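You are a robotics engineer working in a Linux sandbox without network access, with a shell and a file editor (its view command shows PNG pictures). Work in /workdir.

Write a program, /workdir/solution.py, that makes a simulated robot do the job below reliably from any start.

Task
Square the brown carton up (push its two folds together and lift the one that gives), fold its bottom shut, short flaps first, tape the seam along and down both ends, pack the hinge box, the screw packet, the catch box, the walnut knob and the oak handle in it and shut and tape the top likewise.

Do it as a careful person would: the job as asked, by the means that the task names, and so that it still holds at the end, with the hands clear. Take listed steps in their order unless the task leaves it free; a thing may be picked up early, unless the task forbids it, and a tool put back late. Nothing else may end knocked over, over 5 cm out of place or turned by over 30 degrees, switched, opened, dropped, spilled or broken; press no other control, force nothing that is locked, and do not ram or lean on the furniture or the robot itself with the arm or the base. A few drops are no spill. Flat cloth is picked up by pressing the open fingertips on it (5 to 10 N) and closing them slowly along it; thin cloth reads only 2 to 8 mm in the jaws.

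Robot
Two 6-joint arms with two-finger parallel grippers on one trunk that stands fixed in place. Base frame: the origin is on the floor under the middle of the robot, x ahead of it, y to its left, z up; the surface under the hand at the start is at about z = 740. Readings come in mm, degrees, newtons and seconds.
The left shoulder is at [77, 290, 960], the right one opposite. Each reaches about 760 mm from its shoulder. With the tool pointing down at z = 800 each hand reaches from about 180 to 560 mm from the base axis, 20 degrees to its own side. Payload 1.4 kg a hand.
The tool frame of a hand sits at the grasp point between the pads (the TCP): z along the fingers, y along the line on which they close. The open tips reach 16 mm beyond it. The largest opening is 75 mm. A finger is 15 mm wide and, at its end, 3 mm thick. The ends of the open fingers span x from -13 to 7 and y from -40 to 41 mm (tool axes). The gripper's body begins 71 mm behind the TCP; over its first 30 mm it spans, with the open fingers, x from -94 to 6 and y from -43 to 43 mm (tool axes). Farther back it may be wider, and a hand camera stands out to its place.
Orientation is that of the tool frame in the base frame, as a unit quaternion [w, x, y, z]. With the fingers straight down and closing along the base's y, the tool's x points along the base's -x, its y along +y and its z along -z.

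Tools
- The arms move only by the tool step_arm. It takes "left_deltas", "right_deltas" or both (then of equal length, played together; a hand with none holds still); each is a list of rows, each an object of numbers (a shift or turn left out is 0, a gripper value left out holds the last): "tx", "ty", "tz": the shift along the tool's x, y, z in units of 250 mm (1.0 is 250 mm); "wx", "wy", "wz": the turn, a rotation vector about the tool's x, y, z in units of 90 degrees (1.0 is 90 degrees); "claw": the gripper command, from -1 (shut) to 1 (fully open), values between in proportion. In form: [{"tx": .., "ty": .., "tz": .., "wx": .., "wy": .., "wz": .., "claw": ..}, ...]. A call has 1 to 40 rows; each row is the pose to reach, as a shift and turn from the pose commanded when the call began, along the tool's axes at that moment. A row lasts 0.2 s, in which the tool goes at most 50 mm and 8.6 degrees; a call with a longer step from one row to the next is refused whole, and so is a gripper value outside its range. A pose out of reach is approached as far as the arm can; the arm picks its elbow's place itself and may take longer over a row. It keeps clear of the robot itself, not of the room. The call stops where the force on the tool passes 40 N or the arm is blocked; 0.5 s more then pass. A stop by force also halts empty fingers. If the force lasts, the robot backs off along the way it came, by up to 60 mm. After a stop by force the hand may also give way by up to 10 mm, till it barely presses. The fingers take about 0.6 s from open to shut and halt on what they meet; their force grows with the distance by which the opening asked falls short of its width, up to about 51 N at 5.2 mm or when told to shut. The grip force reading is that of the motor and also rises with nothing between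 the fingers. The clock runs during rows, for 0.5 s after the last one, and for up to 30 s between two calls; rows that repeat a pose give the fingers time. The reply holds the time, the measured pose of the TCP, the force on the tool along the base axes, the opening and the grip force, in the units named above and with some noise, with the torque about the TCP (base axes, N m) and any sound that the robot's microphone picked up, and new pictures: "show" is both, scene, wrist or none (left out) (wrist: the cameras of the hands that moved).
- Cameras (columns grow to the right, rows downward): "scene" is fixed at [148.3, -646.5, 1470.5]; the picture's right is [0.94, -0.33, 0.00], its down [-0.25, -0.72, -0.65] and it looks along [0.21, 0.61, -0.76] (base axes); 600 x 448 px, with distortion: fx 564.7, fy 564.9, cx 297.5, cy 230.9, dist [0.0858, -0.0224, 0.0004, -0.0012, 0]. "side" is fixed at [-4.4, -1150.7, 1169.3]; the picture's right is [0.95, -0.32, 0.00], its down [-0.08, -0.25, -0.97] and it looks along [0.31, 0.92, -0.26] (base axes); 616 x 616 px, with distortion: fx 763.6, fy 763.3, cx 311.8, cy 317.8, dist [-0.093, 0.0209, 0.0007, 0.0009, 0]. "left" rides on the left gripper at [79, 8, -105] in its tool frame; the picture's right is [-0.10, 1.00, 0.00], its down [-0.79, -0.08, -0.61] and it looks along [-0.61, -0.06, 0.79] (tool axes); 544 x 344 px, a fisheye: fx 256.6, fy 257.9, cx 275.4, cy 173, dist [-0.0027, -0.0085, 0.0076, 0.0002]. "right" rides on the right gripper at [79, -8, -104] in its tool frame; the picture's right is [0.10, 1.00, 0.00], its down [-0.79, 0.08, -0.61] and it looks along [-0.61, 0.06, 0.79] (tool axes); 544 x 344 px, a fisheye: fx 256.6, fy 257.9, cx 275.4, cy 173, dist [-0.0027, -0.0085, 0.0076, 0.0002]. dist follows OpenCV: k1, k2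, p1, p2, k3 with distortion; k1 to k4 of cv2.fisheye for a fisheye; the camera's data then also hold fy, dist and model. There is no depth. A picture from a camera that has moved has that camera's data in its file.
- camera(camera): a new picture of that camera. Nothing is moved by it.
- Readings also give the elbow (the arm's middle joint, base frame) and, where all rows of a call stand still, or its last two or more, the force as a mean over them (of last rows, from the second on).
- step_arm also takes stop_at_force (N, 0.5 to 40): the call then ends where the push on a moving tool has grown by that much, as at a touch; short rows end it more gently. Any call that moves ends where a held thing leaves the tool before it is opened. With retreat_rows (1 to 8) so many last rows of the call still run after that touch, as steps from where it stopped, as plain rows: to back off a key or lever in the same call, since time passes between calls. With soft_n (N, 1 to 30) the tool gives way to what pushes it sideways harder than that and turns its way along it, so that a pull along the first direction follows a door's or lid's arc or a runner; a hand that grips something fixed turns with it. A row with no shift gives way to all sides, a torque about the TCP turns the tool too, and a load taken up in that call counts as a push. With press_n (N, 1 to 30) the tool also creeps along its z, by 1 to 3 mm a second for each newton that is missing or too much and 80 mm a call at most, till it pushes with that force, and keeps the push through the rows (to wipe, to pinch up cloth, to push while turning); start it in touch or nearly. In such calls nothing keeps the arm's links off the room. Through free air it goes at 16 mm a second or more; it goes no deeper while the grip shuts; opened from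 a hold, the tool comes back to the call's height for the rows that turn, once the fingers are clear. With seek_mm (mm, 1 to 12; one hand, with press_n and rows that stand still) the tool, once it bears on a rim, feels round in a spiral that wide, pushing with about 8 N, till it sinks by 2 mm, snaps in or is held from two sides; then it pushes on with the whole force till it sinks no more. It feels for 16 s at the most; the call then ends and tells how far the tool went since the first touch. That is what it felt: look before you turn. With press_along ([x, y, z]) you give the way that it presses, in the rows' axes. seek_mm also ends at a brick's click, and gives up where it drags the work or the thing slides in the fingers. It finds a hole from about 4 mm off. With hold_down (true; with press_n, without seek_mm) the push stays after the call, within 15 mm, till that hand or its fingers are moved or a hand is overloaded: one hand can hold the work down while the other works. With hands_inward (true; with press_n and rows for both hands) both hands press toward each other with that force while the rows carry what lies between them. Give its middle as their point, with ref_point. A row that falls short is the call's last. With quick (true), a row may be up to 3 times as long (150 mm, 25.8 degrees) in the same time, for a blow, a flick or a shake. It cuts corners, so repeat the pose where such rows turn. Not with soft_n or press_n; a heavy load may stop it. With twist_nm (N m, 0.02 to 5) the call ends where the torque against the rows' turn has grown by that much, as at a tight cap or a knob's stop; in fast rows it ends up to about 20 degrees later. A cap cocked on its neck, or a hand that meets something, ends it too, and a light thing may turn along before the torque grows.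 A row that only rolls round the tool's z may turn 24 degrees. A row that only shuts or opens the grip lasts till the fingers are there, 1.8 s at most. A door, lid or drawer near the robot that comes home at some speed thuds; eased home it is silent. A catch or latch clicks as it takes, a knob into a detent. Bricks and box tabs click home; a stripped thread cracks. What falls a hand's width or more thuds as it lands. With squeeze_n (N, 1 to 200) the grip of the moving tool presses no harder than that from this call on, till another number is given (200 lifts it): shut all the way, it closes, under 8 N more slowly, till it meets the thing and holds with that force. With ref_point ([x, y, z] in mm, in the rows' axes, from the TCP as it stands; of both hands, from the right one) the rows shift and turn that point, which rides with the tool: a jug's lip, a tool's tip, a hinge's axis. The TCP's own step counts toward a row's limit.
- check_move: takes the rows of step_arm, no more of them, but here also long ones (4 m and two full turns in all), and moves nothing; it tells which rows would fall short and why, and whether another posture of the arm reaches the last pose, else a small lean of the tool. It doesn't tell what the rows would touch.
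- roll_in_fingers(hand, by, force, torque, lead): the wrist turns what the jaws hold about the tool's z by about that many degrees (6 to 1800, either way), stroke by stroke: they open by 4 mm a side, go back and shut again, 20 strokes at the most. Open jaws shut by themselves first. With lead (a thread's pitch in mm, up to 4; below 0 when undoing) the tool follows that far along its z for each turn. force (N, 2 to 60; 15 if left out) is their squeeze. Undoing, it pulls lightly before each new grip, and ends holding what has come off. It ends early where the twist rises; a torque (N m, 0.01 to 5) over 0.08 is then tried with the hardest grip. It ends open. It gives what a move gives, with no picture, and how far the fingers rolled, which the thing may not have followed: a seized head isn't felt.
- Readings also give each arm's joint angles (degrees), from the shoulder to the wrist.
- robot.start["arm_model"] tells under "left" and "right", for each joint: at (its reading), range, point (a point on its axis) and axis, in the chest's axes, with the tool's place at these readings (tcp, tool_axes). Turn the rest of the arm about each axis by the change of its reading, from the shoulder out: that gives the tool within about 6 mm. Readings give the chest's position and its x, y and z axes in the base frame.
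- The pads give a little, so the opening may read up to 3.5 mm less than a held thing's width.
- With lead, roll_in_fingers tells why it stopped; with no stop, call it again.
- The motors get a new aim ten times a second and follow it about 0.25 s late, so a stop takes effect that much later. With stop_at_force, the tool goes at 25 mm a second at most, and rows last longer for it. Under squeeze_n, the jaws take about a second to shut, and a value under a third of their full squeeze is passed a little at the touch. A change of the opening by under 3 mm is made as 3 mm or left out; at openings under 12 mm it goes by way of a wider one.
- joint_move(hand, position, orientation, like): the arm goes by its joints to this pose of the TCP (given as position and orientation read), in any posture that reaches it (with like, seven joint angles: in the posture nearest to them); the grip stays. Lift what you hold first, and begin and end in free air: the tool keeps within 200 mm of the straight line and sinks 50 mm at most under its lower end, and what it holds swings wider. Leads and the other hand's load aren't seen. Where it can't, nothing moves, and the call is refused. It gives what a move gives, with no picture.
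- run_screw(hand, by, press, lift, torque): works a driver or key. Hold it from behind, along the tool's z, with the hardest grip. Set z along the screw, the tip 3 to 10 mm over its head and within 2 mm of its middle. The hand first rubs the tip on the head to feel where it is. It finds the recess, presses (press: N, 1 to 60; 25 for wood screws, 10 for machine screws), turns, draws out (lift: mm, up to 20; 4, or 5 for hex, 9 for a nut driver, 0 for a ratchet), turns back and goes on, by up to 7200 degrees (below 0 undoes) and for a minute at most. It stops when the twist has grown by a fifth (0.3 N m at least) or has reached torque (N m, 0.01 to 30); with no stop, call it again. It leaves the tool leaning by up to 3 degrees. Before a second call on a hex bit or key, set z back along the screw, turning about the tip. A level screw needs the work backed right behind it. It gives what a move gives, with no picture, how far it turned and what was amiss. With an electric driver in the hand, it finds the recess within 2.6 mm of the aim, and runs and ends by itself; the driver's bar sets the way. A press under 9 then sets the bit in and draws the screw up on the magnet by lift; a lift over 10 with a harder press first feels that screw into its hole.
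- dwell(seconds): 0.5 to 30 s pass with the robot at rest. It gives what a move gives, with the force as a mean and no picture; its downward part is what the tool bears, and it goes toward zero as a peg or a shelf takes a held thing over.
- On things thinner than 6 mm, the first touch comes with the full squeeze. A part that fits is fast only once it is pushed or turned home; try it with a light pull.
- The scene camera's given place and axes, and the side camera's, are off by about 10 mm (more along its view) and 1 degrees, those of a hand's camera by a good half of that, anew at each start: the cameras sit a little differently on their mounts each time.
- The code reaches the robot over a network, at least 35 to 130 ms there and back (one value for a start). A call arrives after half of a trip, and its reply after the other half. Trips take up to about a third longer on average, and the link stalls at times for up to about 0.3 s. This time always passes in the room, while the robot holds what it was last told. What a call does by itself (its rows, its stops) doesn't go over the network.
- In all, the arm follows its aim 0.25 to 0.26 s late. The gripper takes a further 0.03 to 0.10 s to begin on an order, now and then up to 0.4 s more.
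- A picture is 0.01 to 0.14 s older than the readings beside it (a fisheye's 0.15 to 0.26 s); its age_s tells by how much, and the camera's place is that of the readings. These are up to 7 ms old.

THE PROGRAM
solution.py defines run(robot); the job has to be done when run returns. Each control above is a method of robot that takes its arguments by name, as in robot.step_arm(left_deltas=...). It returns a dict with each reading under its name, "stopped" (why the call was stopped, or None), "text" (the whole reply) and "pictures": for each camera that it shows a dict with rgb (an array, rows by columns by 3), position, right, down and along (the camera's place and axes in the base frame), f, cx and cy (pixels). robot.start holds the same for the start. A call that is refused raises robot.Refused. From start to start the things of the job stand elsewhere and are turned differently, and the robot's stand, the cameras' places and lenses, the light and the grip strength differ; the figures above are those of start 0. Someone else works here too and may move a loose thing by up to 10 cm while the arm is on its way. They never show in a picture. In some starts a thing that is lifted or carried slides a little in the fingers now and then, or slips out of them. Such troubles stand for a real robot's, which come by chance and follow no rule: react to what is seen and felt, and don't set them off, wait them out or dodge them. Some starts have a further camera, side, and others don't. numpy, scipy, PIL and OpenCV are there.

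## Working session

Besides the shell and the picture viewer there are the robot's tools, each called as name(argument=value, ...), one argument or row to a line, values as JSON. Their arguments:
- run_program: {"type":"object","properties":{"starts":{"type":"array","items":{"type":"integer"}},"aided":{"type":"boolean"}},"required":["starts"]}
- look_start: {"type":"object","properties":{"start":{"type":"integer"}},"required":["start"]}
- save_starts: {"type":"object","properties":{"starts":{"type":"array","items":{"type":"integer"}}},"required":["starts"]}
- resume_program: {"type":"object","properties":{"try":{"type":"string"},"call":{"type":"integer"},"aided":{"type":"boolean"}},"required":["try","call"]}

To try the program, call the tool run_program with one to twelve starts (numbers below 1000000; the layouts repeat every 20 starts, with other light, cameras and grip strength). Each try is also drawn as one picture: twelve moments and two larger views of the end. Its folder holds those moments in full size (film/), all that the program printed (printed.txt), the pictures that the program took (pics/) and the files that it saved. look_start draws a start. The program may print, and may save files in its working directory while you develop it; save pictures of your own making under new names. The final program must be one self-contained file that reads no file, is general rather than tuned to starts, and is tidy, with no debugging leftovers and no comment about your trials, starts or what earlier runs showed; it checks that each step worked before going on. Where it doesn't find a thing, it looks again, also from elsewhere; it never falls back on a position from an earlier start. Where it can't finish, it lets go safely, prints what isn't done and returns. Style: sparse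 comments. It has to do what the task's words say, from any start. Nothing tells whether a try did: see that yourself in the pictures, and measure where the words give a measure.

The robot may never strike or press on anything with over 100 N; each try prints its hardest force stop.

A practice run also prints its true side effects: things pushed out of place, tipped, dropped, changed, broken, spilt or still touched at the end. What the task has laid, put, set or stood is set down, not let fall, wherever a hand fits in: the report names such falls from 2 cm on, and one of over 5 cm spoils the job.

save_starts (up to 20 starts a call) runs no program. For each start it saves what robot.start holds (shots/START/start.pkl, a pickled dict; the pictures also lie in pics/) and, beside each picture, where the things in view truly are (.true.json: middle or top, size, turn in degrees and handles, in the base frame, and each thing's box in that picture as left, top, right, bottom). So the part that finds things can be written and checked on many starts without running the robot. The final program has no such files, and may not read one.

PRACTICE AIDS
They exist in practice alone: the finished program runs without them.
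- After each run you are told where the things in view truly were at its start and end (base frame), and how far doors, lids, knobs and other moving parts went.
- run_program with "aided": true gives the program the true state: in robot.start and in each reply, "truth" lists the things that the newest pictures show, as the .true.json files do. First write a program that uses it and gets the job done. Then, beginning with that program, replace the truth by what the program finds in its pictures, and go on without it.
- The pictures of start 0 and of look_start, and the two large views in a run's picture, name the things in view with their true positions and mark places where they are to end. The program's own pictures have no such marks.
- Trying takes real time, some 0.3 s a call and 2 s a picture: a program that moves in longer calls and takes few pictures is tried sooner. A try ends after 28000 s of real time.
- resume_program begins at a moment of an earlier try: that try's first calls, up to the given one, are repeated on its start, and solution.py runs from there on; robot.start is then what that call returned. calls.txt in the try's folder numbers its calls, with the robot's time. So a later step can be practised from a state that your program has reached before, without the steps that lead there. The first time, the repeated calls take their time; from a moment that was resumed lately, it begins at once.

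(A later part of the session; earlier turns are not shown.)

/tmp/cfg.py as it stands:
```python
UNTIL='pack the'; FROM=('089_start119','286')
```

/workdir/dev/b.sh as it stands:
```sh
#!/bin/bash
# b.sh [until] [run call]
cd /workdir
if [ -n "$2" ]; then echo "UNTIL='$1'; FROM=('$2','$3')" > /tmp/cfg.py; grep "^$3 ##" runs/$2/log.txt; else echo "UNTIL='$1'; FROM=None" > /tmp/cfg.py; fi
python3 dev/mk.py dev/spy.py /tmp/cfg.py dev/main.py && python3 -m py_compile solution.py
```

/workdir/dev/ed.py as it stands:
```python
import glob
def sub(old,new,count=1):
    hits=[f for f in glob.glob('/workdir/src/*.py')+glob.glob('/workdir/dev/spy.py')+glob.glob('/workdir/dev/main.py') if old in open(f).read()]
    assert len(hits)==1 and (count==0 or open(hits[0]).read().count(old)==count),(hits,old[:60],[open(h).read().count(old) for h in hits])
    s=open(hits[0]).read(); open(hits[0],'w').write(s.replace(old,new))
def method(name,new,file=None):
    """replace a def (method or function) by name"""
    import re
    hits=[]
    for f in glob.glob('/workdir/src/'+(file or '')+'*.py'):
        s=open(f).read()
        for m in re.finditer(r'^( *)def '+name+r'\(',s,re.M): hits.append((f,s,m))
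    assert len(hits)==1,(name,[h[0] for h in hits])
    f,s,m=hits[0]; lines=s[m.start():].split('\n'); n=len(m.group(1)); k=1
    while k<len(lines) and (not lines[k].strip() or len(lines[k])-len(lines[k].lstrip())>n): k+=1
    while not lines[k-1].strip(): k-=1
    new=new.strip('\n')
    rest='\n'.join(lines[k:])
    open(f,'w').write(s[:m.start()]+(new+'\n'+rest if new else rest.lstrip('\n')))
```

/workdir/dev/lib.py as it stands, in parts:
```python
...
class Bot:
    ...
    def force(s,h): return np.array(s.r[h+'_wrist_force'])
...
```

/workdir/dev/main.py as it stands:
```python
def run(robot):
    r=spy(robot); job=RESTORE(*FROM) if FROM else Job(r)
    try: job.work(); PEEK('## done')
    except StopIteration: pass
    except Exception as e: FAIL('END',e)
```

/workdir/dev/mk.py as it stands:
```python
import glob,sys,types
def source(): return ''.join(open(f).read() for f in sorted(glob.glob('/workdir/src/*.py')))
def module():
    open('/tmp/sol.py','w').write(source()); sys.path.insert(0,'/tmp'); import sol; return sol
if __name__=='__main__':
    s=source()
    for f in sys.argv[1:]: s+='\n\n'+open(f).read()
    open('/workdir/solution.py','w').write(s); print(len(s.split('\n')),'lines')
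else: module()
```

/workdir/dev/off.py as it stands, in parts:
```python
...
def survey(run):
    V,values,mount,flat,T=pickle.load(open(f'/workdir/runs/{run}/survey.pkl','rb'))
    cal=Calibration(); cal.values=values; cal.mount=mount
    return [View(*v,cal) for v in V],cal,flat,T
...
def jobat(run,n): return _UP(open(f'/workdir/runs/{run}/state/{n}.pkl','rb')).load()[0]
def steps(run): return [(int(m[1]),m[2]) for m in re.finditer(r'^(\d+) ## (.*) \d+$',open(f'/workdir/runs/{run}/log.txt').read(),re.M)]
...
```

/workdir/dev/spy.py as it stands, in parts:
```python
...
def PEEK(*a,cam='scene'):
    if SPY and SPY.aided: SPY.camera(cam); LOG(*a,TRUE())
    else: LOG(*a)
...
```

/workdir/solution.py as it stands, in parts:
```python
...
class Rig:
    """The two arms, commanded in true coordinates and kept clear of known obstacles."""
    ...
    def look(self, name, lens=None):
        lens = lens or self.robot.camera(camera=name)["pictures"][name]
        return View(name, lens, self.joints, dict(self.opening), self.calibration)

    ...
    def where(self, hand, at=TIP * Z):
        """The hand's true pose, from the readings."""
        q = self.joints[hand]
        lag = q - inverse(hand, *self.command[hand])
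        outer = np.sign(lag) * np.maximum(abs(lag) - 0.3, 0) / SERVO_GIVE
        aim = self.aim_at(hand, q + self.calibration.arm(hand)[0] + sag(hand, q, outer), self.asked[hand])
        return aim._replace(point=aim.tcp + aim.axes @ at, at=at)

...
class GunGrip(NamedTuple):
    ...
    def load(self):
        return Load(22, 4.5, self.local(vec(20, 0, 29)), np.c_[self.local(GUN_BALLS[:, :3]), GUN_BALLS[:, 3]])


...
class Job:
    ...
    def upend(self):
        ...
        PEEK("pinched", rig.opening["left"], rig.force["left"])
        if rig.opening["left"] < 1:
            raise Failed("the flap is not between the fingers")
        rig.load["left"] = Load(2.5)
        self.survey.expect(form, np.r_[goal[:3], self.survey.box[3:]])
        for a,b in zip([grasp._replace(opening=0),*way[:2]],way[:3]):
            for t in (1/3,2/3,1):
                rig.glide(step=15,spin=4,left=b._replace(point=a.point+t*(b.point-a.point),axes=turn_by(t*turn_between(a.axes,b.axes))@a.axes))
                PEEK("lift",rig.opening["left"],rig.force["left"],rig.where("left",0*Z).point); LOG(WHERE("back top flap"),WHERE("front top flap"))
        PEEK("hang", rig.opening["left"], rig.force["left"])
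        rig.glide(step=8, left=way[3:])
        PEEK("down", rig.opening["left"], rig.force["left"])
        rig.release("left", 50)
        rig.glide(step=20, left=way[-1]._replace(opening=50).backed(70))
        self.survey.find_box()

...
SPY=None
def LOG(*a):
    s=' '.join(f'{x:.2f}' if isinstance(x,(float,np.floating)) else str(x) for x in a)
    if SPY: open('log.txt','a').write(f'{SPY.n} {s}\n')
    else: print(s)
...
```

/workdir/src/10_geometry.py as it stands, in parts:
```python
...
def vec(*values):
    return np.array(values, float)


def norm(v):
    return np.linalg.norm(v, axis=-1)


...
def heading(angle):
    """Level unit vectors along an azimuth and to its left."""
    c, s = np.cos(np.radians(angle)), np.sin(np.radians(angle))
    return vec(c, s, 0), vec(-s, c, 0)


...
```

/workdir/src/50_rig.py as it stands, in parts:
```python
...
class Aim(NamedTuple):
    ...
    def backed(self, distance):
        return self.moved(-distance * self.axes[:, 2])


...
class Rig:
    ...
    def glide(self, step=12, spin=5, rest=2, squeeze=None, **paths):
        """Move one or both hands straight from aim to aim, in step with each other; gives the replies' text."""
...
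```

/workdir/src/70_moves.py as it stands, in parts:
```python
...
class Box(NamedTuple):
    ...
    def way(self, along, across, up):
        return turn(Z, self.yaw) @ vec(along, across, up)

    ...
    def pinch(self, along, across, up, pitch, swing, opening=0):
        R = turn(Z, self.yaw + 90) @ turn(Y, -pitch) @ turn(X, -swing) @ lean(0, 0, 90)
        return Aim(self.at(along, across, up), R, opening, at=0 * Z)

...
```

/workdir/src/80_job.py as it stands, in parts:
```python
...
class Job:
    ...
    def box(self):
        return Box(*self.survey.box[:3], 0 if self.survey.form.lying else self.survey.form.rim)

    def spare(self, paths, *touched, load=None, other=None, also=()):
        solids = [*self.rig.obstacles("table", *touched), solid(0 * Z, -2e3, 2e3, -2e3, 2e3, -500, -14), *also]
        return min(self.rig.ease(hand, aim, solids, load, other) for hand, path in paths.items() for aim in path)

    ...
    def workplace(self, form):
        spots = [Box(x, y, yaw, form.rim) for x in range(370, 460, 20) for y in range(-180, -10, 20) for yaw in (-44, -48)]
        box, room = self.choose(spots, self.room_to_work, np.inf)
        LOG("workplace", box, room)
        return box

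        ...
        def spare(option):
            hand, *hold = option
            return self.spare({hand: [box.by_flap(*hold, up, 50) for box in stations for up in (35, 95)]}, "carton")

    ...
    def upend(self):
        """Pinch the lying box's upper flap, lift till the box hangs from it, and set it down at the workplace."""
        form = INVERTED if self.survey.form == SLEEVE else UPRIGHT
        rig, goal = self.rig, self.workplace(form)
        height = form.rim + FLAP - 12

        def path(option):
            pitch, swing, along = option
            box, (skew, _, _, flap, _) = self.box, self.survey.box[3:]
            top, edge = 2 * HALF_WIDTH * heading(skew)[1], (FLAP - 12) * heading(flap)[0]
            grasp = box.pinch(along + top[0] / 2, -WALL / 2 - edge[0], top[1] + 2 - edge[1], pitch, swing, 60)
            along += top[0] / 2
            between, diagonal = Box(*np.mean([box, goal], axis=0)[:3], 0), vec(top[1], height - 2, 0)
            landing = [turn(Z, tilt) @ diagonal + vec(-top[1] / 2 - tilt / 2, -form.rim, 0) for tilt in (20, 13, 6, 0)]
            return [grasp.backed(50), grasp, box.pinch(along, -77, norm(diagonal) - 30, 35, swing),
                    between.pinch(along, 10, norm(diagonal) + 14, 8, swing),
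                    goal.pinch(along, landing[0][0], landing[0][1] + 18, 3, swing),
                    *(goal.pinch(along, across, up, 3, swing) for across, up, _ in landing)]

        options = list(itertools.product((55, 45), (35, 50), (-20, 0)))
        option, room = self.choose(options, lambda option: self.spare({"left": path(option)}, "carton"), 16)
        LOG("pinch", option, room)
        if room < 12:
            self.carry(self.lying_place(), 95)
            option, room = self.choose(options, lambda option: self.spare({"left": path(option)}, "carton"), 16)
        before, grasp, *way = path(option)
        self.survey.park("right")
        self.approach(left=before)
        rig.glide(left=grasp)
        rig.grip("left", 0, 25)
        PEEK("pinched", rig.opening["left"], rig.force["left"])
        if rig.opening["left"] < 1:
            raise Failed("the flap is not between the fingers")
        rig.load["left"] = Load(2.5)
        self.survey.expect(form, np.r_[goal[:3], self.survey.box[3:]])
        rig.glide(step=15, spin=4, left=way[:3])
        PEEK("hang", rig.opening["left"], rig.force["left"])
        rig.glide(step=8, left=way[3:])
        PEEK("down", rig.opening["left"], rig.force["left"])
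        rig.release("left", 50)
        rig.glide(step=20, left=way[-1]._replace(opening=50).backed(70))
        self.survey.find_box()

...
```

resume_program(
  try="089_start119",
  call=286,
  aided=true,
)

```text
start 119: the program ran to its end; ended at 737 s after 11 calls; force stops 0; side effects: fit carton front top is still touched; picture: runs/096_start119/film.png
truly, at the start (base frame, mm): brown carton middle [367.0, -166.0, 742.0], turned -84.0 degrees; hinge box middle [389.0, 268.0, 761.0], turned 74.0 degrees; brown carton inside top [325.0, -171.0, 808.0], turned -84.0 degrees; screw packet middle [482.0, 256.0, 763.0], turned 85.0 degrees; catch box middle [463.0, 155.0, 759.0], turned 78.0 degrees; walnut knob middle [368.0, 160.0, 765.0], turned -10.0 degrees; oak handle middle [401.0, 68.0, 760.0], turned -4.0 degrees; fittings board middle [419.0, 171.0, 744.0], turned -10.0 degrees; brown carton left bottom flap middle [287.0, -145.0, 748.0], turned to 0.0 degrees (shut 90.0, open 0.0); brown carton front bottom flap middle [286.0, -175.0, 742.0], turned to 0.0 degrees (shut 90.0, open 0.0); brown carton left wall middle [364.0, -137.0, 748.0], turned to 2.0 degrees (shut 90.0, open 0.0); brown carton back bottom flap middle [300.0, -304.0, 750.0], turned to 0.0 degrees (shut 90.0, open 0.0); brown carton back wall middle [381.0, -296.0, 750.0], turned to 178.0 degrees (shut 90.0, open 0.0); brown carton left top flap middle [441.0, -128.0, 748.0], turned to 0.0 degrees (shut 90.0, open 0.0); brown carton front top flap middle [448.0, -158.0, 742.0], turned to 0.0 degrees (shut 90.0, open 0.0); brown carton right bottom flap middle [308.0, -334.0, 744.0], turned to -0.0 degrees (shut 90.0, open 0.0)
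truly, at the end (base frame, mm): brown carton middle [400.0, -126.0, 878.0], turned -68.0 degrees; hinge box middle [389.0, 268.0, 761.0], turned 74.0 degrees; brown carton inside top [435.0, -111.0, 809.0], turned -68.0 degrees; screw packet middle [482.0, 256.0, 763.0], turned 85.0 degrees; catch box middle [463.0, 155.0, 759.0], turned 78.0 degrees; walnut knob middle [368.0, 160.0, 765.0], turned -10.0 degrees; oak handle middle [401.0, 68.0, 760.0], turned -4.0 degrees; brown carton front top flap middle [326.0, -156.0, 891.0], turned to -13.8 degrees (shut 90.0, open 0.0); brown carton left top flap middle [287.0, -65.0, 816.0], turned to 1.2 degrees (shut 90.0, open 0.0); brown carton right top flap middle [360.0, -243.0, 816.0], turned to 0.0 degrees (shut 90.0, open 0.0); brown carton back top flap middle [315.0, -154.0, 750.0], turned to 1.3 degrees (shut 90.0, open 0.0); brown carton left wall middle [358.0, -35.0, 811.0], turned to 92.6 degrees (shut 90.0, open 0.0); brown carton front bottom flap middle [442.0, -109.0, 842.0], turned to 90.6 degrees (shut 90.0, open 0.0); brown carton left bottom flap middle [407.0, -51.0, 807.0], turned to 99.5 degrees (shut 90.0, open 0.0); brown carton right wall middle [431.0, -214.0, 811.0], turned to 92.6 degrees (shut 90.0, open 0.0); brown carton back wall middle [390.0, -123.0, 745.0], turned to 87.4 degrees (shut 90.0, open 0.0)
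truly, parts that move: brown carton left bottom flap turns from 90 (shut) to 0 (open) degrees: 0 at the start, 0 to 165.6 on the way, 99.5 at the end; brown carton front bottom flap turns from 90 (shut) to 0 (open) degrees: 0 at the start, -0.9 to 91.1 on the way, 90.6 at the end; brown carton left wall turns from 90 (shut) to 0 (open) degrees: 2 at the start, 2 to 135 on the way, 92.6 at the end; brown carton back bottom flap turns from 90 (shut) to 0 (open) degrees: 0 at the start, -24.1 to 91.1 on the way, 90.6 at the end; brown carton back wall turns from 90 (shut) to 0 (open) degrees: 178 at the start, 45 to 178 on the way, 87.4 at the end; brown carton left top flap turns from 90 (shut) to 0 (open) degrees: 0 at the start, 0 to 4.1 on the way, 1.2 at the end; brown carton front top flap turns from 90 (shut) to 0 (open) degrees: 0 at the start, -13.8 to 0.8 on the way, -13.8 at the end; brown carton right bottom flap turns from 90 (shut) to 0 (open) degrees: -0 at the start, -0 to 167.5 on the way, 97.9 at the end
FAILED 296 END 'yaw'
```

```bash
cd /workdir && cut -c1-200 runs/096_start119/log.txt | head -50
```

```text
286 ## turn the top up 1007
286 workplace Box(x=390, y=-140, yaw=-48, rim=99) 18.73
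286 pinch (55, 35, -20) 22.60
291 still there 0.81 0.70
294 pinched 11.20 [-1.1 -2.2  5.4] | C[392, -129, 875] y-68 t180 fb91 lb100 bt1 ft-11 lt1 rt0 lw93 rw93 
296 lift 10.80 [-0.6 -0.5  3. ] [ 298.4 -147.9  902.7] | C[400, -126, 878] y-68 t176 fb91 lb100 bt1 ft-14 lt1 rt0 lw93 rw93 
296 FAILED END 'yaw' [('work', 2137), ('upend', 1683), ('WHERE', 2215)]
297 failed [[-0.6, -0.5, 3.0], [0.36, -0.51, -0.03], [1.2, -1.6, 1.6], [-0.02, 0.03, 0.03]] | C[400, -126, 878] y-68 t176 fb91 lb100 bt1 ft-14 lt1 rt0 lw93 rw93 
```

```bash
cd /workdir && sed -i 's/LOG(WHERE("back top flap"),WHERE("front top flap"))/LOG(vec(*SPY.T["front top flap"]["centre"])-rig.where("left",0*Z).point, norm(self.box.local(vec(*SPY.T["front top flap"]["centre"]))[1:]-self.box.local(rig.where("left",0*Z).point)[1:]))/' solution.py && grep -c 'front top flap' solution.py
```

```text
1
```

resume_program(
  try="089_start119",
  call=286,
  aided=true,
)

```text
start 119: the program ran to its end; ended at 803 s after 51 calls; force stops 0; side effects: none; picture: runs/097_start119/film.png
truly, at the start (base frame, mm): brown carton middle [367.0, -166.0, 742.0], turned -84.0 degrees; hinge box middle [389.0, 268.0, 761.0], turned 74.0 degrees; brown carton inside top [325.0, -171.0, 808.0], turned -84.0 degrees; screw packet middle [482.0, 256.0, 763.0], turned 85.0 degrees; catch box middle [463.0, 155.0, 759.0], turned 78.0 degrees; walnut knob middle [368.0, 160.0, 765.0], turned -10.0 degrees; oak handle middle [401.0, 68.0, 760.0], turned -4.0 degrees; fittings board middle [419.0, 171.0, 744.0], turned -10.0 degrees; brown carton left bottom flap middle [287.0, -145.0, 748.0], turned to 0.0 degrees (shut 90.0, open 0.0); brown carton front bottom flap middle [286.0, -175.0, 742.0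], turned to 0.0 degrees (shut 90.0, open 0.0); brown carton left wall middle [364.0, -137.0, 748.0], turned to 2.0 degrees (shut 90.0, open 0.0); brown carton back bottom flap middle [300.0, -304.0, 750.0], turned to 0.0 degrees (shut 90.0, open 0.0); brown carton back wall middle [381.0, -296.0, 750.0], turned to 178.0 degrees (shut 90.0, open 0.0); brown carton left top flap middle [441.0, -128.0, 748.0], turned to 0.0 degrees (shut 90.0, open 0.0); brown carton front top flap middle [448.0, -158.0, 742.0], turned to 0.0 degrees (shut 90.0, open 0.0); brown carton right bottom flap middle [308.0, -334.0, 744.0], turned to -0.0 degrees (shut 90.0, open 0.0)
truly, at the end (base frame, mm): brown carton middle [441.0, -93.0, 790.0], turned -48.0 degrees; hinge box middle [389.0, 268.0, 761.0], turned 74.0 degrees; brown carton inside top [391.0, -138.0, 748.0], turned -48.0 degrees; screw packet middle [482.0, 256.0, 763.0], turned 85.0 degrees; catch box middle [463.0, 155.0, 759.0], turned 78.0 degrees; walnut knob middle [368.0, 160.0, 765.0], turned -10.0 degrees; oak handle middle [401.0, 68.0, 760.0], turned -4.0 degrees; brown carton left top flap middle [325.0, -65.0, 867.0], turned to 1.2 degrees (shut 90.0, open 0.0); brown carton back top flap middle [338.0, -179.0, 871.0], turned to 0.1 degrees (shut 90.0, open 0.0); brown carton front top flap middle [441.0, -93.0, 871.0], turned to -0.5 degrees (shut 90.0, open 0.0); brown carton left wall middle [324.0, -64.0, 790.0], turned to 92.6 degrees (shut 90.0, open 0.0); brown carton back wall middle [338.0, -179.0, 790.0], turned to 87.4 degrees (shut 90.0, open 0.0); brown carton right top flap middle [454.0, -208.0, 867.0], turned to 0.0 degrees (shut 90.0, open 0.0); brown carton left bottom flap middle [345.0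, -90.0, 750.0], turned to 97.5 degrees (shut 90.0, open 0.0); brown carton back bottom flap middle [362.0, -156.0, 742.0], turned to 90.6 degrees (shut 90.0, open 0.0); brown carton front bottom flap middle [416.0, -116.0, 742.0], turned to 90.5 degrees (shut 90.0, open 0.0)
truly, parts that move: brown carton left bottom flap turns from 90 (shut) to 0 (open) degrees: 0 at the start, 0 to 99.8 on the way, 97.5 at the end; brown carton front bottom flap turns from 90 (shut) to 0 (open) degrees: 0 at the start, 0 to 90.6 on the way, 90.5 at the end; brown carton left wall turns from 90 (shut) to 0 (open) degrees: 2 at the start, 2 to 92.6 on the way, 92.6 at the end; brown carton back bottom flap turns from 90 (shut) to 0 (open) degrees: 0 at the start, 0 to 90.6 on the way, 90.6 at the end; brown carton back wall turns from 90 (shut) to 0 (open) degrees: 178 at the start, 87.4 to 178 on the way, 87.4 at the end; brown carton left top flap turns from 90 (shut) to 0 (open) degrees: 0 at the start, 0 to 1.2 on the way, 1.2 at the end; brown carton front top flap turns from 90 (shut) to 0 (open) degrees: 0 at the start, -23.4 to 14.1 on the way, -0.5 at the end; brown carton right bottom flap turns from 90 (shut) to 0 (open) degrees: -0 at the start, -0 to 97.8 on the way, 96.6 at the end
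```

```bash
cd /workdir && cut -c1-200 runs/097_start119/log.txt | head -50
```

```text
286 ## turn the top up 0
286 workplace Box(x=390, y=-140, yaw=-48, rim=99) 18.73
286 pinch (55, 35, -20) 22.60
291 still there 0.82 0.70
294 pinched 11.30 [-0.7 -2.   5.1] | C[392, -129, 875] y-68 t180 fb91 lb100 bt1 ft-10 lt1 rt0 lw93 rw93 
296 lift 10.80 [-0.8 -0.7  3.5] [ 298.9 -148.1  902.7] | C[400, -126, 878] y-68 t176 fb91 lb100 bt1 ft-14 lt1 rt0 lw93 rw93 
296 [ 27.1  -7.9 -11.7] 18.93
298 lift 10.80 [0.7 0.6 3.4] [ 308.9 -144.7  912.6] | C[408, -123, 880] y-68 t173 fb91 lb100 bt1 ft-17 lt1 rt0 lw93 rw93 
298 [ 27.1  -7.3 -13.6] 20.41
300 lift 10.60 [ 0.5 -1.   4.7] [ 318.1 -140.7  921.9] | C[414, -120, 881] y-68 t170 fb91 lb99 rb98 bt1 ft-20 lt1 rt0 lw93 rw93 
300 [ 24.9  -8.3 -15.9] 20.47
302 lift 10.60 [-1.  -0.3  6.8] [ 346.1 -133.2  936.1] | C[435, -113, 883] y-66 t163 fb91 lb99 rb98 bt1 ft-22 lt1 rt0 lw93 rw93 
302 [ 22.9  -8.8 -17.1] 20.37
304 lift 9.90 [-0.5  2.   4.4] [ 373.9 -125.2  949.3] | C[454, -104, 882] y-63 t153 fb91 lb99 rb97 bt1 ft-23 lt1 rt0 lw93 rw93 
304 [ 23.1  -6.8 -19.3] 23.04
306 lift 2.50 [ 1.1 -0.4 -0.2] [ 387.9 -116.7  951.4] | C[419, -115, 831] y-58 t108 fb90 lb99 rb97 bt1 ft-9 lt1 rt0 lw93 rw93 
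306 [ 14.1  -9.3 -41.4] 41.66
308 lift 2.50 [-0.8  0.4 -0.6] [ 383.6 -120.7  949.1] | C[414, -119, 829] y-55 t107 fb90 lb99 rb97 bt1 ft-9 lt1 rt0 lw93 rw93 
308 [ 15.4  -8.3 -41.1] 41.48
310 lift 2.50 [-1.4  2.6 -1.2] [ 380.1 -125.6  945.1] | C[408, -124, 824] y-51 t105 fb90 lb98 rb97 bt1 ft-9 lt1 rt0 lw93 rw93 
310 [ 14.9  -8.4 -41.1] 41.49
312 lift 2.50 [-1.   1.6 -1. ] [ 376.3 -129.5  942.2] | C[401, -129, 821] y-48 t103 fb90 lb98 rb97? bt1 ft-9 lt1 rt0 lw93 rw93 
312 [ 14.7  -8.5 -41.2] 41.54
313 hang 2.50 [-1.   1.6 -1. ] | C[401, -129, 821] y-48 t103 fb90 lb98 rb97? bt1 ft-9 lt1 rt0 lw93 rw93 
315 down 3.60 [-2.5  5.5 10.7] | C[430, -115, 786] y-48 t70 fb90 lb98 rb97? bt1 ft14 lt1 rt0 lw93 rw93 
322 box [ 376.6 -161.   -43.2   -4.    -5.1   -3.    -2.     0.3] 0.93 | [ 379.5 -156.5] -43.3 | C[428, -110, 790] y-44 t90 bb91 fb90? lb98 rb97? bt1 ft-0 lt1 rt0 lw93 rw93 
322 room to work -23.01
322 workplace Box(x=390, y=-140, yaw=-48, rim=99) 18.73
322 ## make room at the top 94
322 workplace Box(x=390, y=-140, yaw=-48, rim=99) 18.73
322 drag left 0 0 35 50.58
327 still there 0.76 0.49
337 box [ 385.5 -141.1  -47.7   -4.    -4.5   -5.1   -2.5    2.8] 0.95 | [ 389.5 -136. ] -47.91110 | C[441, -93, 790] y-48 t90 bb91 fb90 lb98 rb97? bt0 ft-0 lt1 rt0 lw93 rw93? 
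337 room to work 18.73
337 ## pack the hinge box 148
```

```bash
cd /workdir && cat > /tmp/t.py <<'EOF'
from off import *
sol.LOG=lambda *a:None
for d in sorted(glob.glob('/workdir/runs/08[89]_*')+glob.glob('/workdir/runs/079_*')):
    run=d.split('/')[-1]; o=[]
    for nm in('turn the bottom up','turn the top up'):
        st=[n for n,s in steps(run) if s==nm]
        if not st: continue
        J=jobat(run,st[0]); b=J.box; H=J.survey.form.rim+51
        o.append(vec(*[J.spare({'left':[b.pinch(-20,ac,heading(90-p)[0]@(130,H,0)+u,p,sw) for u in(0,25)]},'carton') for ac in (-77,-60) for p,sw in((55,35),(65,35),(55,50),(65,50))]).round())
    print(run,*o)
EOF
dev/py /tmp/t.py
```

```text
079_start40 [95. 81. 80. 68. 99. 85. 81. 70.] [75. 59. 85. 66. 78. 63. 95. 75.]
079_start45 [74. 56. 57. 42. 77. 60. 61. 46.] [69. 53. 86. 67. 72. 56. 94. 78.]
079_start48 [100.  84.  80.  67. 104.  87.  84.  71.] [82. 68. 97. 74. 86. 72. 98. 74.]
079_start49 [54. 35. 42. 25. 59. 39. 48. 31.] [79. 65. 87. 68. 83. 69. 97. 76.]
079_start53 [100.  88.  96.  83.  99.  86.  95.  83.] [ 88.  72.  92.  70.  91.  77. 103.  78.]
079_start54 [73. 56. 57. 42. 77. 60. 62. 48.] [81. 66. 88. 70. 85. 70. 99. 77.]
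079_start57 [71. 53. 53. 38. 74. 57. 57. 42.]
079_start58 [93. 80. 89. 74. 91. 81. 87. 78.] [ 86.  71. 100.  78.  89.  75. 108.  85.]
088_start61 [94. 78. 77. 63. 99. 82. 82. 68.] [ 89.  75.  96.  75.  93.  79. 108.  82.]
088_start62 [103.  88.  80.  68. 106.  90.  83.  71.] [ 80.  65.  92.  71.  84.  69. 103.  80.]
088_start63 [63. 44. 50. 34. 68. 49. 56. 40.] [ 90.  75. 100.  72.  93.  79. 100.  71.]
088_start64 [ 98.  82.  76.  63. 101.  85.  79.  66.] [87. 68. 88. 68. 90. 76. 92. 74.]
088_start70 [ 98.  81.  83.  69. 104.  87.  90.  75.] [ 92.  78. 102.  78.  96.  82. 109.  81.]
088_start72 [81. 63. 69. 54. 87. 69. 75. 60.]
088_start73 [107.  93.  98.  80. 105.  92. 100.  82.] [ 76.  61. 100.  80.  80.  65. 105.  86.]
088_start78 [94. 78. 76. 62. 98. 82. 81. 67.] [82. 67. 89. 70. 86. 71. 99. 78.]
089_start100 [94. 80. 70. 58. 97. 83. 71. 59.] [78. 53. 73. 51. 81. 61. 81. 61.]
089_start105 [83. 66. 65. 51. 87. 70. 69. 55.] [ 76.  61.  98.  78.  80.  65. 104.  82.]
089_start106 [94. 77. 79. 65. 99. 82. 85. 71.]
089_start110 [106.  93.  95.  79. 104.  91.  99.  81.] [ 85.  70. 104.  81.  88.  74. 114.  86.]
089_start112 [77. 59. 66. 51. 83. 65. 72. 57.] [74. 58. 81. 62. 77. 61. 91. 73.]
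089_start114 [118.  89.  99.  87. 125.  97. 104.  88.] [ 87.  72.  94.  72.  90.  76. 105.  81.]
089_start116 [35. 37. 26. 25. 47. 41. 39. 30.]
089_start119 [89. 72. 71. 57. 93. 76. 76. 62.] [72. 56. 80. 59. 75. 59. 89. 70.]
```

```bash
cd /workdir && cat > /tmp/e.py <<'EOF'
from ed import *
sub('''            return [grasp.backed(50), grasp, box.pinch(along, -77, norm(diagonal) - 30, 35, swing),
                    between.pinch''','''            return [grasp.backed(50), grasp, box.pinch(along, -77, diagonal @ heading(25)[0], 65, swing),
                    box.pinch(along, -60, norm(diagonal) + 10, 55, swing),
                    between.pinch''')
sub('''        before, grasp, *way = path(option)''','''        before, grasp, in_line, *way = path(option)''')
sub('''        rig.glide(step=15, spin=4, left=way[:3])
''','''        rig.glide(step=7, rest=5, left=in_line)
        PEEK("in line", rig.opening["left"], rig.force["left"])
        rig.glide(step=15, spin=4, left=way[:3])
''')
sub('''"""Pinch the lying box's upper flap, lift till the box hangs from it, and set it down at the workplace."""''','''"""Pinch the lying box's upper flap, tip it into line with the jaws, lift, and set it down at the workplace."""''')
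EOF
dev/py /tmp/e.py; dev/b.sh "pack the" 089_start119 286
```

```text
286 ## turn the top up 1318
2256 lines
```

resume_program(
  try="089_start119",
  call=286,
  aided=true,
)

```text
start 119: the program ran to its end; ended at 761 s after 21 calls; force stops 0; side effects: none; picture: runs/098_start119/film.png
truly, at the start (base frame, mm): brown carton middle [367.0, -166.0, 742.0], turned -84.0 degrees; hinge box middle [389.0, 268.0, 761.0], turned 74.0 degrees; brown carton inside top [325.0, -171.0, 808.0], turned -84.0 degrees; screw packet middle [482.0, 256.0, 763.0], turned 85.0 degrees; catch box middle [463.0, 155.0, 759.0], turned 78.0 degrees; walnut knob middle [368.0, 160.0, 765.0], turned -10.0 degrees; oak handle middle [401.0, 68.0, 760.0], turned -4.0 degrees; fittings board middle [419.0, 171.0, 744.0], turned -10.0 degrees; brown carton left bottom flap middle [287.0, -145.0, 748.0], turned to 0.0 degrees (shut 90.0, open 0.0); brown carton front bottom flap middle [286.0, -175.0, 742.0], turned to 0.0 degrees (shut 90.0, open 0.0); brown carton left wall middle [364.0, -137.0, 748.0], turned to 2.0 degrees (shut 90.0, open 0.0); brown carton back bottom flap middle [300.0, -304.0, 750.0], turned to 0.0 degrees (shut 90.0, open 0.0); brown carton back wall middle [381.0, -296.0, 750.0], turned to 178.0 degrees (shut 90.0, open 0.0); brown carton left top flap middle [441.0, -128.0, 748.0], turned to 0.0 degrees (shut 90.0, open 0.0); brown carton front top flap middle [448.0, -158.0, 742.0], turned to 0.0 degrees (shut 90.0, open 0.0); brown carton right bottom flap middle [308.0, -334.0, 744.0], turned to -0.0 degrees (shut 90.0, open 0.0)
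truly, at the end (base frame, mm): brown carton middle [436.0, -103.0, 790.0], turned -48.0 degrees; hinge box middle [389.0, 268.0, 761.0], turned 74.0 degrees; brown carton inside top [387.0, -148.0, 748.0], turned -48.0 degrees; screw packet middle [482.0, 256.0, 763.0], turned 85.0 degrees; catch box middle [463.0, 155.0, 759.0], turned 78.0 degrees; walnut knob middle [368.0, 160.0, 765.0], turned -10.0 degrees; oak handle middle [401.0, 68.0, 760.0], turned -4.0 degrees; brown carton left top flap middle [320.0, -75.0, 867.0], turned to 1.2 degrees (shut 90.0, open 0.0); brown carton back top flap middle [334.0, -188.0, 871.0], turned to 1.3 degrees (shut 90.0, open 0.0); brown carton front top flap middle [436.0, -103.0, 871.0], turned to 0.8 degrees (shut 90.0, open 0.0); brown carton right top flap middle [450.0, -217.0, 867.0], turned to 0.0 degrees (shut 90.0, open 0.0); brown carton left wall middle [320.0, -74.0, 790.0], turned to 92.6 degrees (shut 90.0, open 0.0); brown carton back wall middle [334.0, -188.0, 790.0], turned to 87.4 degrees (shut 90.0, open 0.0); brown carton left bottom flap middle [341.0, -99.0, 750.0], turned to 98.3 degrees (shut 90.0, open 0.0); brown carton right wall middle [450.0, -217.0, 790.0], turned to 92.6 degrees (shut 90.0, open 0.0); brown carton front bottom flap middle [412.0, -125.0, 742.0], turned to 90.5 degrees (shut 90.0, open 0.0)
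truly, parts that move: brown carton left bottom flap turns from 90 (shut) to 0 (open) degrees: 0 at the start, 0 to 99.8 on the way, 98.3 at the end; brown carton front bottom flap turns from 90 (shut) to 0 (open) degrees: 0 at the start, 0 to 90.6 on the way, 90.5 at the end; brown carton left wall turns from 90 (shut) to 0 (open) degrees: 2 at the start, 2 to 92.6 on the way, 92.6 at the end; brown carton back bottom flap turns from 90 (shut) to 0 (open) degrees: 0 at the start, 0 to 90.6 on the way, 90.6 at the end; brown carton back wall turns from 90 (shut) to 0 (open) degrees: 178 at the start, 87.4 to 178 on the way, 87.4 at the end; brown carton left top flap turns from 90 (shut) to 0 (open) degrees: 0 at the start, 0 to 1.2 on the way, 1.2 at the end; brown carton front top flap turns from 90 (shut) to 0 (open) degrees: 0 at the start, -9.9 to 3.2 on the way, 0.8 at the end; brown carton right bottom flap turns from 90 (shut) to 0 (open) degrees: -0 at the start, -0 to 97.6 on the way, 96.7 at the end
```

```bash
cd /workdir && cut -c1-200 runs/098_start119/log.txt | head -50; grep -h -E "^[0-9]+ (hang|down [0-9])" runs/088_start6*/log.txt | cut -c1-120
```

```text
286 ## turn the top up 0
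286 workplace Box(x=390, y=-140, yaw=-48, rim=99) 18.73
286 pinch (55, 35, -20) 22.60
291 still there 0.82 0.70
294 pinched 11.50 [-0.8 -2.3  5.3] | C[392, -129, 875] y-68 t180 fb91 lb100 bt1 ft-10 lt1 rt0 lw93 rw93 
296 in line 2.90 [ 0.2 -1.   0.3] | C[408, -121, 883] y-68 t164 fb91 lb99 rb98 bt1 ft-6 lt1 rt0 lw93 rw93 
298 hang 2.90 [-1.8  3.3 -1.2] | C[397, -137, 836] y-48 t94 fb91 lb99 rb98? bt1 ft-1 lt1 rt0 lw93 rw93 
300 down 2.90 [-1.6  0.   7.4] | C[437, -102, 790] y-48 t88 fb90 lb98 rb97 bt1 ft3 lt1 rt0 lw93 rw93 
307 box [ 380.9 -149.3  -47.1   -2.9   -2.4   -2.9   -0.9    2.3] 0.94 | [ 385.  -145.5] -47.7 | C[436, -103, 790] y-48 t90 fb90 lb98 rb97? bt1 ft1 lt1 rt0 lw93 rw93 
307 room to work 11.21
307 ## pack the hinge box 79
95 hang 3.00 [-1.3  1.5 -1. ] | C[275, -240, 864] y-48 t75 bb-12 fb1 lb0 rb-0 bt0 ft0? lt1 rt-0? lw88 rw88 
97 down 3.00 [ 0.5 -2.1  4. ] | C[321, -195, 857] y-49 t90 bb1 fb1 lb0 rb-0 bt2 ft0? lt1 rt-0? lw83 rw83 
223 hang 2.90 [ 0.6 -0.7 -1.8] | C[427, -66, 827] y-44 t101 bb90? fb91 lb97 rb97? bt0 ft-8 lt1 rt0 lw87 rw87 
225 down 3.10 [-3.1  0.5  9.3] | C[469, -45, 790] y-45 t88 bb90? fb90 lb97 rb97? bt0 ft1 lt1 rt0 lw87 rw87 
119 hang 2.80 [-0.7  1.4 -1.8] | C[283, -247, 860] y-48 t74 bb-12 fb0 lb0 rb-0 bt0 ft0? lt0 rt-0? lw90 rw90 
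121 down 2.90 [ 0.4 -2.3  7.9] | C[326, -202, 856] y-48 t91 bb2 fb0 lb0 rb-0 bt3 ft0? lt0 rt-0? lw84 rw84 
255 hang 2.90 [ 1.6 -2.8 -0.7] | C[426, -65, 827] y-44 t100 bb91? fb91 lb98 rb100? bt1 ft-6 lt-0 rt0 lw87 rw87 
257 down 2.90 [-2.7  0.8 10.8] | C[471, -42, 790] y-45 t88 bb91? fb91 lb97 rb100? bt1 ft1 lt-0 rt0 lw87 rw87 
133 hang 2.90 [-2.1  2.7 -1.5] | C[381, -88, 743] y-108 t1? bb-6 fb1 lb0 rb-0 bt0 ft0? lt1 rt-0 lw81 rw81 
135 down 2.90 [-0.9 -1.2  1.5] | C[344, -205, 854] y-50 t90 bb2 fb1 lb0 rb-0 bt0 ft0? lt1 rt-0? lw81 rw81 
272 hang 2.90 [ 1.  -1.6 -0.8] | C[436, -44, 837] y-46 t107 bb91? fb91 lb98 rb101? bt1 ft-14 lt1 rt0 lw87 rw87 
274 down 2.90 [-1.1 -1.2  5.4] | C[474, -19, 794] y-44 t90 bb91? fb91 lb98 rb101? bt1 ft-0 lt1 rt0 lw87 rw87 
116 hang 2.90 [-1.7  4.  -2.2] | C[277, -243, 862] y-48 t75 bb-12 fb0 lb0 rb-0 bt0 ft0? lt1 rt-0? lw86 rw86 
118 down 2.90 [-0.1 -1.5  6.8] | C[323, -198, 855] y-48 t90 bb1 fb0 lb0 rb-0 bt3 ft0? lt1 rt-0? lw81 rw81 
249 hang 2.90 [-0.1 -0.2 -0.9] | C[428, -66, 837] y-44 t103 bb91? fb91 lb97 rb100? bt1 ft-9 lt1 rt0 lw87 rw87 
251 down 2.90 [-0.8  1.   3.8] | C[473, -39, 791] y-45 t90 bb91? fb90 lb97 rb100? bt1 ft1 lt1 rt0 lw87 rw87 
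```

```bash
cd /workdir && for d in runs/08[89]_* runs/07[1359]_*; do grep -H -B4 "what the right hand held slipped" $d/log.txt | grep -E "gun held|stopped" | sed -E 's/runs.//; s/.log.txt//; s/the commanded.*//' | cut -c1-150; done; grep -E "^ *(20[0-9]|21[0-2])\b" runs/089_start116/calls.txt | cut -c1-220; grep "##" runs/089_start116/log.txt | sed -n 8,14p
```

```text
088_start73-423 gun held 21.80 [-0.1  0.5 -1. ]
088_start73-430   > stopped in row 5 (right hand): the held thing left the tool; 
089_start106-239 gun held 21.80 [-0.5  0.1  1.8]
089_start106-246   > heard: thud ; stopped in row 28 (right hand): the held thing left the tool; 
089_start112-142 gun held 21.80 [0.2 0.7 0.4]
089_start112-149   > heard: thud ; stopped in row 4 (right hand): the held thing left the tool; 
089_start112-475 gun held 21.80 [-0.8 -1.   2.2]
089_start112-476   > stopped in row 10 (right hand): the held thing left the tool; 
089_start116-204 gun held 21.80 [-0.5  0.4  2.7]
089_start116-211   > heard: thud ; stopped in row 22 (right hand): the held thing left the tool; 
071_start28-410   > heard: thud ; stopped in row 35 (right hand): the held thing left the tool; 
073_start18-183 gun held 21.80 [-1.6  1.9  1.8]
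073_start18-190   > heard: thud ; stopped in row 25 (right hand): the held thing left the tool; 
073_start25-559 gun held 21.80 [ 1.6 -1.1  0.9]
073_start25-566   > stopped in row 6 (right hand): the held thing left the tool; 
079_start57-170 gun held 21.80 [-0.7  0.4  4.1]
079_start57-177   > heard: thud ; stopped in row 26 (right hand): the held thing left the tool; 
200 436.4 s step_arm
201 437.2 s step_arm
202 437.2 s camera
203 439.8 s step_arm
204 441.8 s step_arm
205 444.2 s step_arm
206 449.8 s step_arm
207 449.9 s camera
208 450.0 s camera
209 450.1 s camera
210 455.3 s step_arm
211 460.8 s step_arm
212 463.4 s step_arm
190 ## turn the tape gun 632
199 ## tape the bottom 663
211 ## find the carton again 728
250 ## turn the tape gun 945
250 ## find the carton again 945
262 ## turn the tape gun 1000
262 ## find the carton again 1000
```

```bash
cd /workdir && dev/b.sh "find the" 089_start116 199 && cat >> solution.py <<'EOF'
_p=Rig.play
def play(s,tracks,squeeze=None):
    if not (s.load['right'] and 'right' in tracks and len(tracks['right'])>12): return _p(s,tracks,squeeze)
    for k in range(0,len(tracks['right']),3):
        _p(s,{'right':tracks['right'][k:k+3]},squeeze); s.look('scene')
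        a=s.where('right',0*Z); t=SPY.T['blue tape gun']
        LOG('row',k+3,a.point,s.joints['right'],s.opening['right'],s.force['right'],(vec(*t['centre'])-a.point)@a.axes,t['yaw'],t['tilt'])
    raise StopIteration
Rig.play=play
EOF
```

```text
199 ## tape the bottom 663
2256 lines
```

resume_program(
  try="089_start116",
  call=199,
  aided=true,
)

```text
start 116: the program ran to its end; ended at 465 s after 25 calls; force stops 0; side effects: fit carton back bottom is still touched; fit carton front bottom is still touched; picture: runs/099_start116/film.png
truly, at the start (base frame, mm): brown carton middle [290.0, -52.0, 742.0], turned -91.0 degrees; hinge box middle [481.0, 255.0, 761.0], turned -10.0 degrees; brown carton inside top [248.0, -51.0, 808.0], turned -91.0 degrees; screw packet middle [478.0, 161.0, 763.0], turned 1.0 degrees; catch box middle [376.0, 171.0, 759.0], turned -6.0 degrees; walnut knob middle [371.0, 266.0, 765.0], turned -94.0 degrees; oak handle middle [283.0, 225.0, 760.0], turned -88.0 degrees; brown carton back wall middle [288.0, -181.0, 750.0], turned to 178.0 degrees (shut 90.0, open 0.0); brown carton front top flap middle [372.0, -53.0, 742.0], turned to 0.0 degrees (shut 90.0, open 0.0); brown carton left wall middle [291.0, -21.0, 748.0], turned to 2.0 degrees (shut 90.0, open 0.0); brown carton back top flap middle [370.0, -183.0, 750.0], turned to 0.0 degrees (shut 90.0, open 0.0); brown carton left top flap middle [368.0, -23.0, 748.0], turned to 0.0 degrees (shut 90.0, open 0.0); brown carton right wall middle [288.0, -212.0, 744.0], turned to 2.0 degrees (shut 90.0, open 0.0); brown carton right top flap middle [365.0, -213.0, 744.0], turned to -0.0 degrees (shut 90.0, open 0.0); fittings board middle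 [387.0, 217.0, 744.0], turned -94.0 degrees; brown carton front bottom flap middle [209.0, -50.0, 742.0], turned to 0.0 degrees (shut 90.0, open 0.0)
truly, at the end (base frame, mm): brown carton middle [369.0, -192.0, 854.0], turned -44.0 degrees; hinge box middle [481.0, 255.0, 761.0], turned -10.0 degrees; brown carton inside top [416.0, -144.0, 896.0], turned -44.0 degrees; screw packet middle [478.0, 161.0, 763.0], turned 1.0 degrees; catch box middle [376.0, 171.0, 759.0], turned -6.0 degrees; walnut knob middle [371.0, 266.0, 765.0], turned -94.0 degrees; oak handle middle [283.0, 225.0, 760.0], turned -88.0 degrees; brown carton front bottom flap middle [392.0, -169.0, 910.0], turned to 75.9 degrees (shut 90.0, open 0.0); brown carton left bottom flap middle [371.0, -103.0, 893.0], turned to 98.7 degrees (shut 90.0, open 0.0); brown carton back bottom flap middle [444.0, -124.0, 909.0], turned to 77.5 degrees (shut 90.0, open 0.0); brown carton left wall middle [348.0, -79.0, 854.0], turned to 87.2 degrees (shut 90.0, open 0.0); brown carton right bottom flap middle [465.0, -190.0, 892.0], turned to 100.3 degrees (shut 90.0, open 0.0); brown carton back wall middle [466.0, -101.0, 854.0], turned to 92.8 degrees (shut 90.0, open 0.0); brown carton right wall middle [488.0, -214.0, 854.0], turned to 87.2 degrees (shut 90.0, open 0.0); brown carton left top flap middle [349.0, -80.0, 777.0], turned to 1.1 degrees (shut 90.0, open 0.0); brown carton front top flap middle [370.0, -192.0, 773.0], turned to 1.7 degrees (shut 90.0, open 0.0)
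truly, parts that move: brown carton back wall turns from 90 (shut) to 0 (open) degrees: 178 at the start, 45 to 178 on the way, 92.8 at the end; brown carton front top flap turns from 90 (shut) to 0 (open) degrees: 0 at the start, 0 to 1.9 on the way, 1.7 at the end; brown carton left wall turns from 90 (shut) to 0 (open) degrees: 2 at the start, 2 to 135 on the way, 87.2 at the end; brown carton back top flap turns from 90 (shut) to 0 (open) degrees: 0 at the start, 0 to 1.3 on the way, 0 at the end; brown carton left top flap turns from 90 (shut) to 0 (open) degrees: 0 at the start, 0 to 4.6 on the way, 1.1 at the end; brown carton right wall turns from 90 (shut) to 0 (open) degrees: 2 at the start, 2 to 135 on the way, 87.2 at the end; brown carton right top flap turns from 90 (shut) to 0 (open) degrees: -0 at the start, -0 to -0 on the way, 0 at the end; brown carton front bottom flap turns from 90 (shut) to 0 (open) degrees: 0 at the start, -1.5 to 90.6 on the way, 75.9 at the end
FAILED 223 tape the bottom what the right hand held slipped out
```

```bash
cd /workdir && cut -c1-200 runs/099_start116/log.txt | head -50
```

```text
199 room to work 20.61
199 ## tape the bottom 589
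202 gun [ 379. -559.   16.    0.] 0.86 1.18 True | [380, -561, 769] 17 t0
204 gun held 21.80 [-0.7  1.  -1.4]
209 still there 0.91 0.84
212 row 3 [ 294.6 -644.   889.8] [-69.9  24.  100.3  43.3  17.1 106.9] 21.80 [-0.7  0.6 -4.9] [ 55.1 -10.2  14. ] 5.00 4
214 row 6 [ 309.7 -646.7  917.4] [-68.9  21.4  99.1  41.5  19.1 100.1] 21.80 [ 0.2 -2.9 -3.7] [ 54.4 -10.6  15.2] 13.00 12
216 row 9 [ 350.1 -620.6  939.2] [-63.6  19.6  98.3  39.2  22.5  86.9] 21.80 [ 0.6  2.1 -4.5] [ 52.3 -10.2  13.4] 31.00 21
218 row 12 [ 384.6 -591.   961.7] [-58.4  17.4  98.   36.4  25.9  74.1] 21.80 [ 0.9 -1.9 -4.7] [ 50.1 -12.3  13.4] 49.00 31
220 row 15 [ 412.7 -560.8  980.9] [-53.6  15.7  97.3  33.8  29.6  61.2] 21.80 [ 1.4 -1.7 -3.5] [ 49.  -13.2  12.7] 65.00 41
222 row 18 [ 438.7 -527.2 1001.9] [-48.2  13.3  97.2  30.4  33.   48.2] 21.80 [ 3.  -4.  -3.2] [ 48.3 -15.9  12. ] 80.00 51
223   > heard: thud ; stopped in row 3 (right hand): the held thing left the tool; the commanded pose is now the measured one
223 FAILED tape the bottom what the right hand held slipped out [('tape', 1932), ('start_tape', 1872), ('travel', 853), ('glide', 705), ('play', 2260), ('play', 714), ('send', 755)]
224 failed [[0.0, -0.1, 3.9], [-0.1, -0.02, 0.05], [0.3, 0.4, 0.0], [-0.03, -0.03, 0.05]] | C[369, -192, 854] y-44 t90 bb77 fb76 lb99 rb100 ft2 lt1 lw87 rw87 
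224 ## find the carton again 661
```

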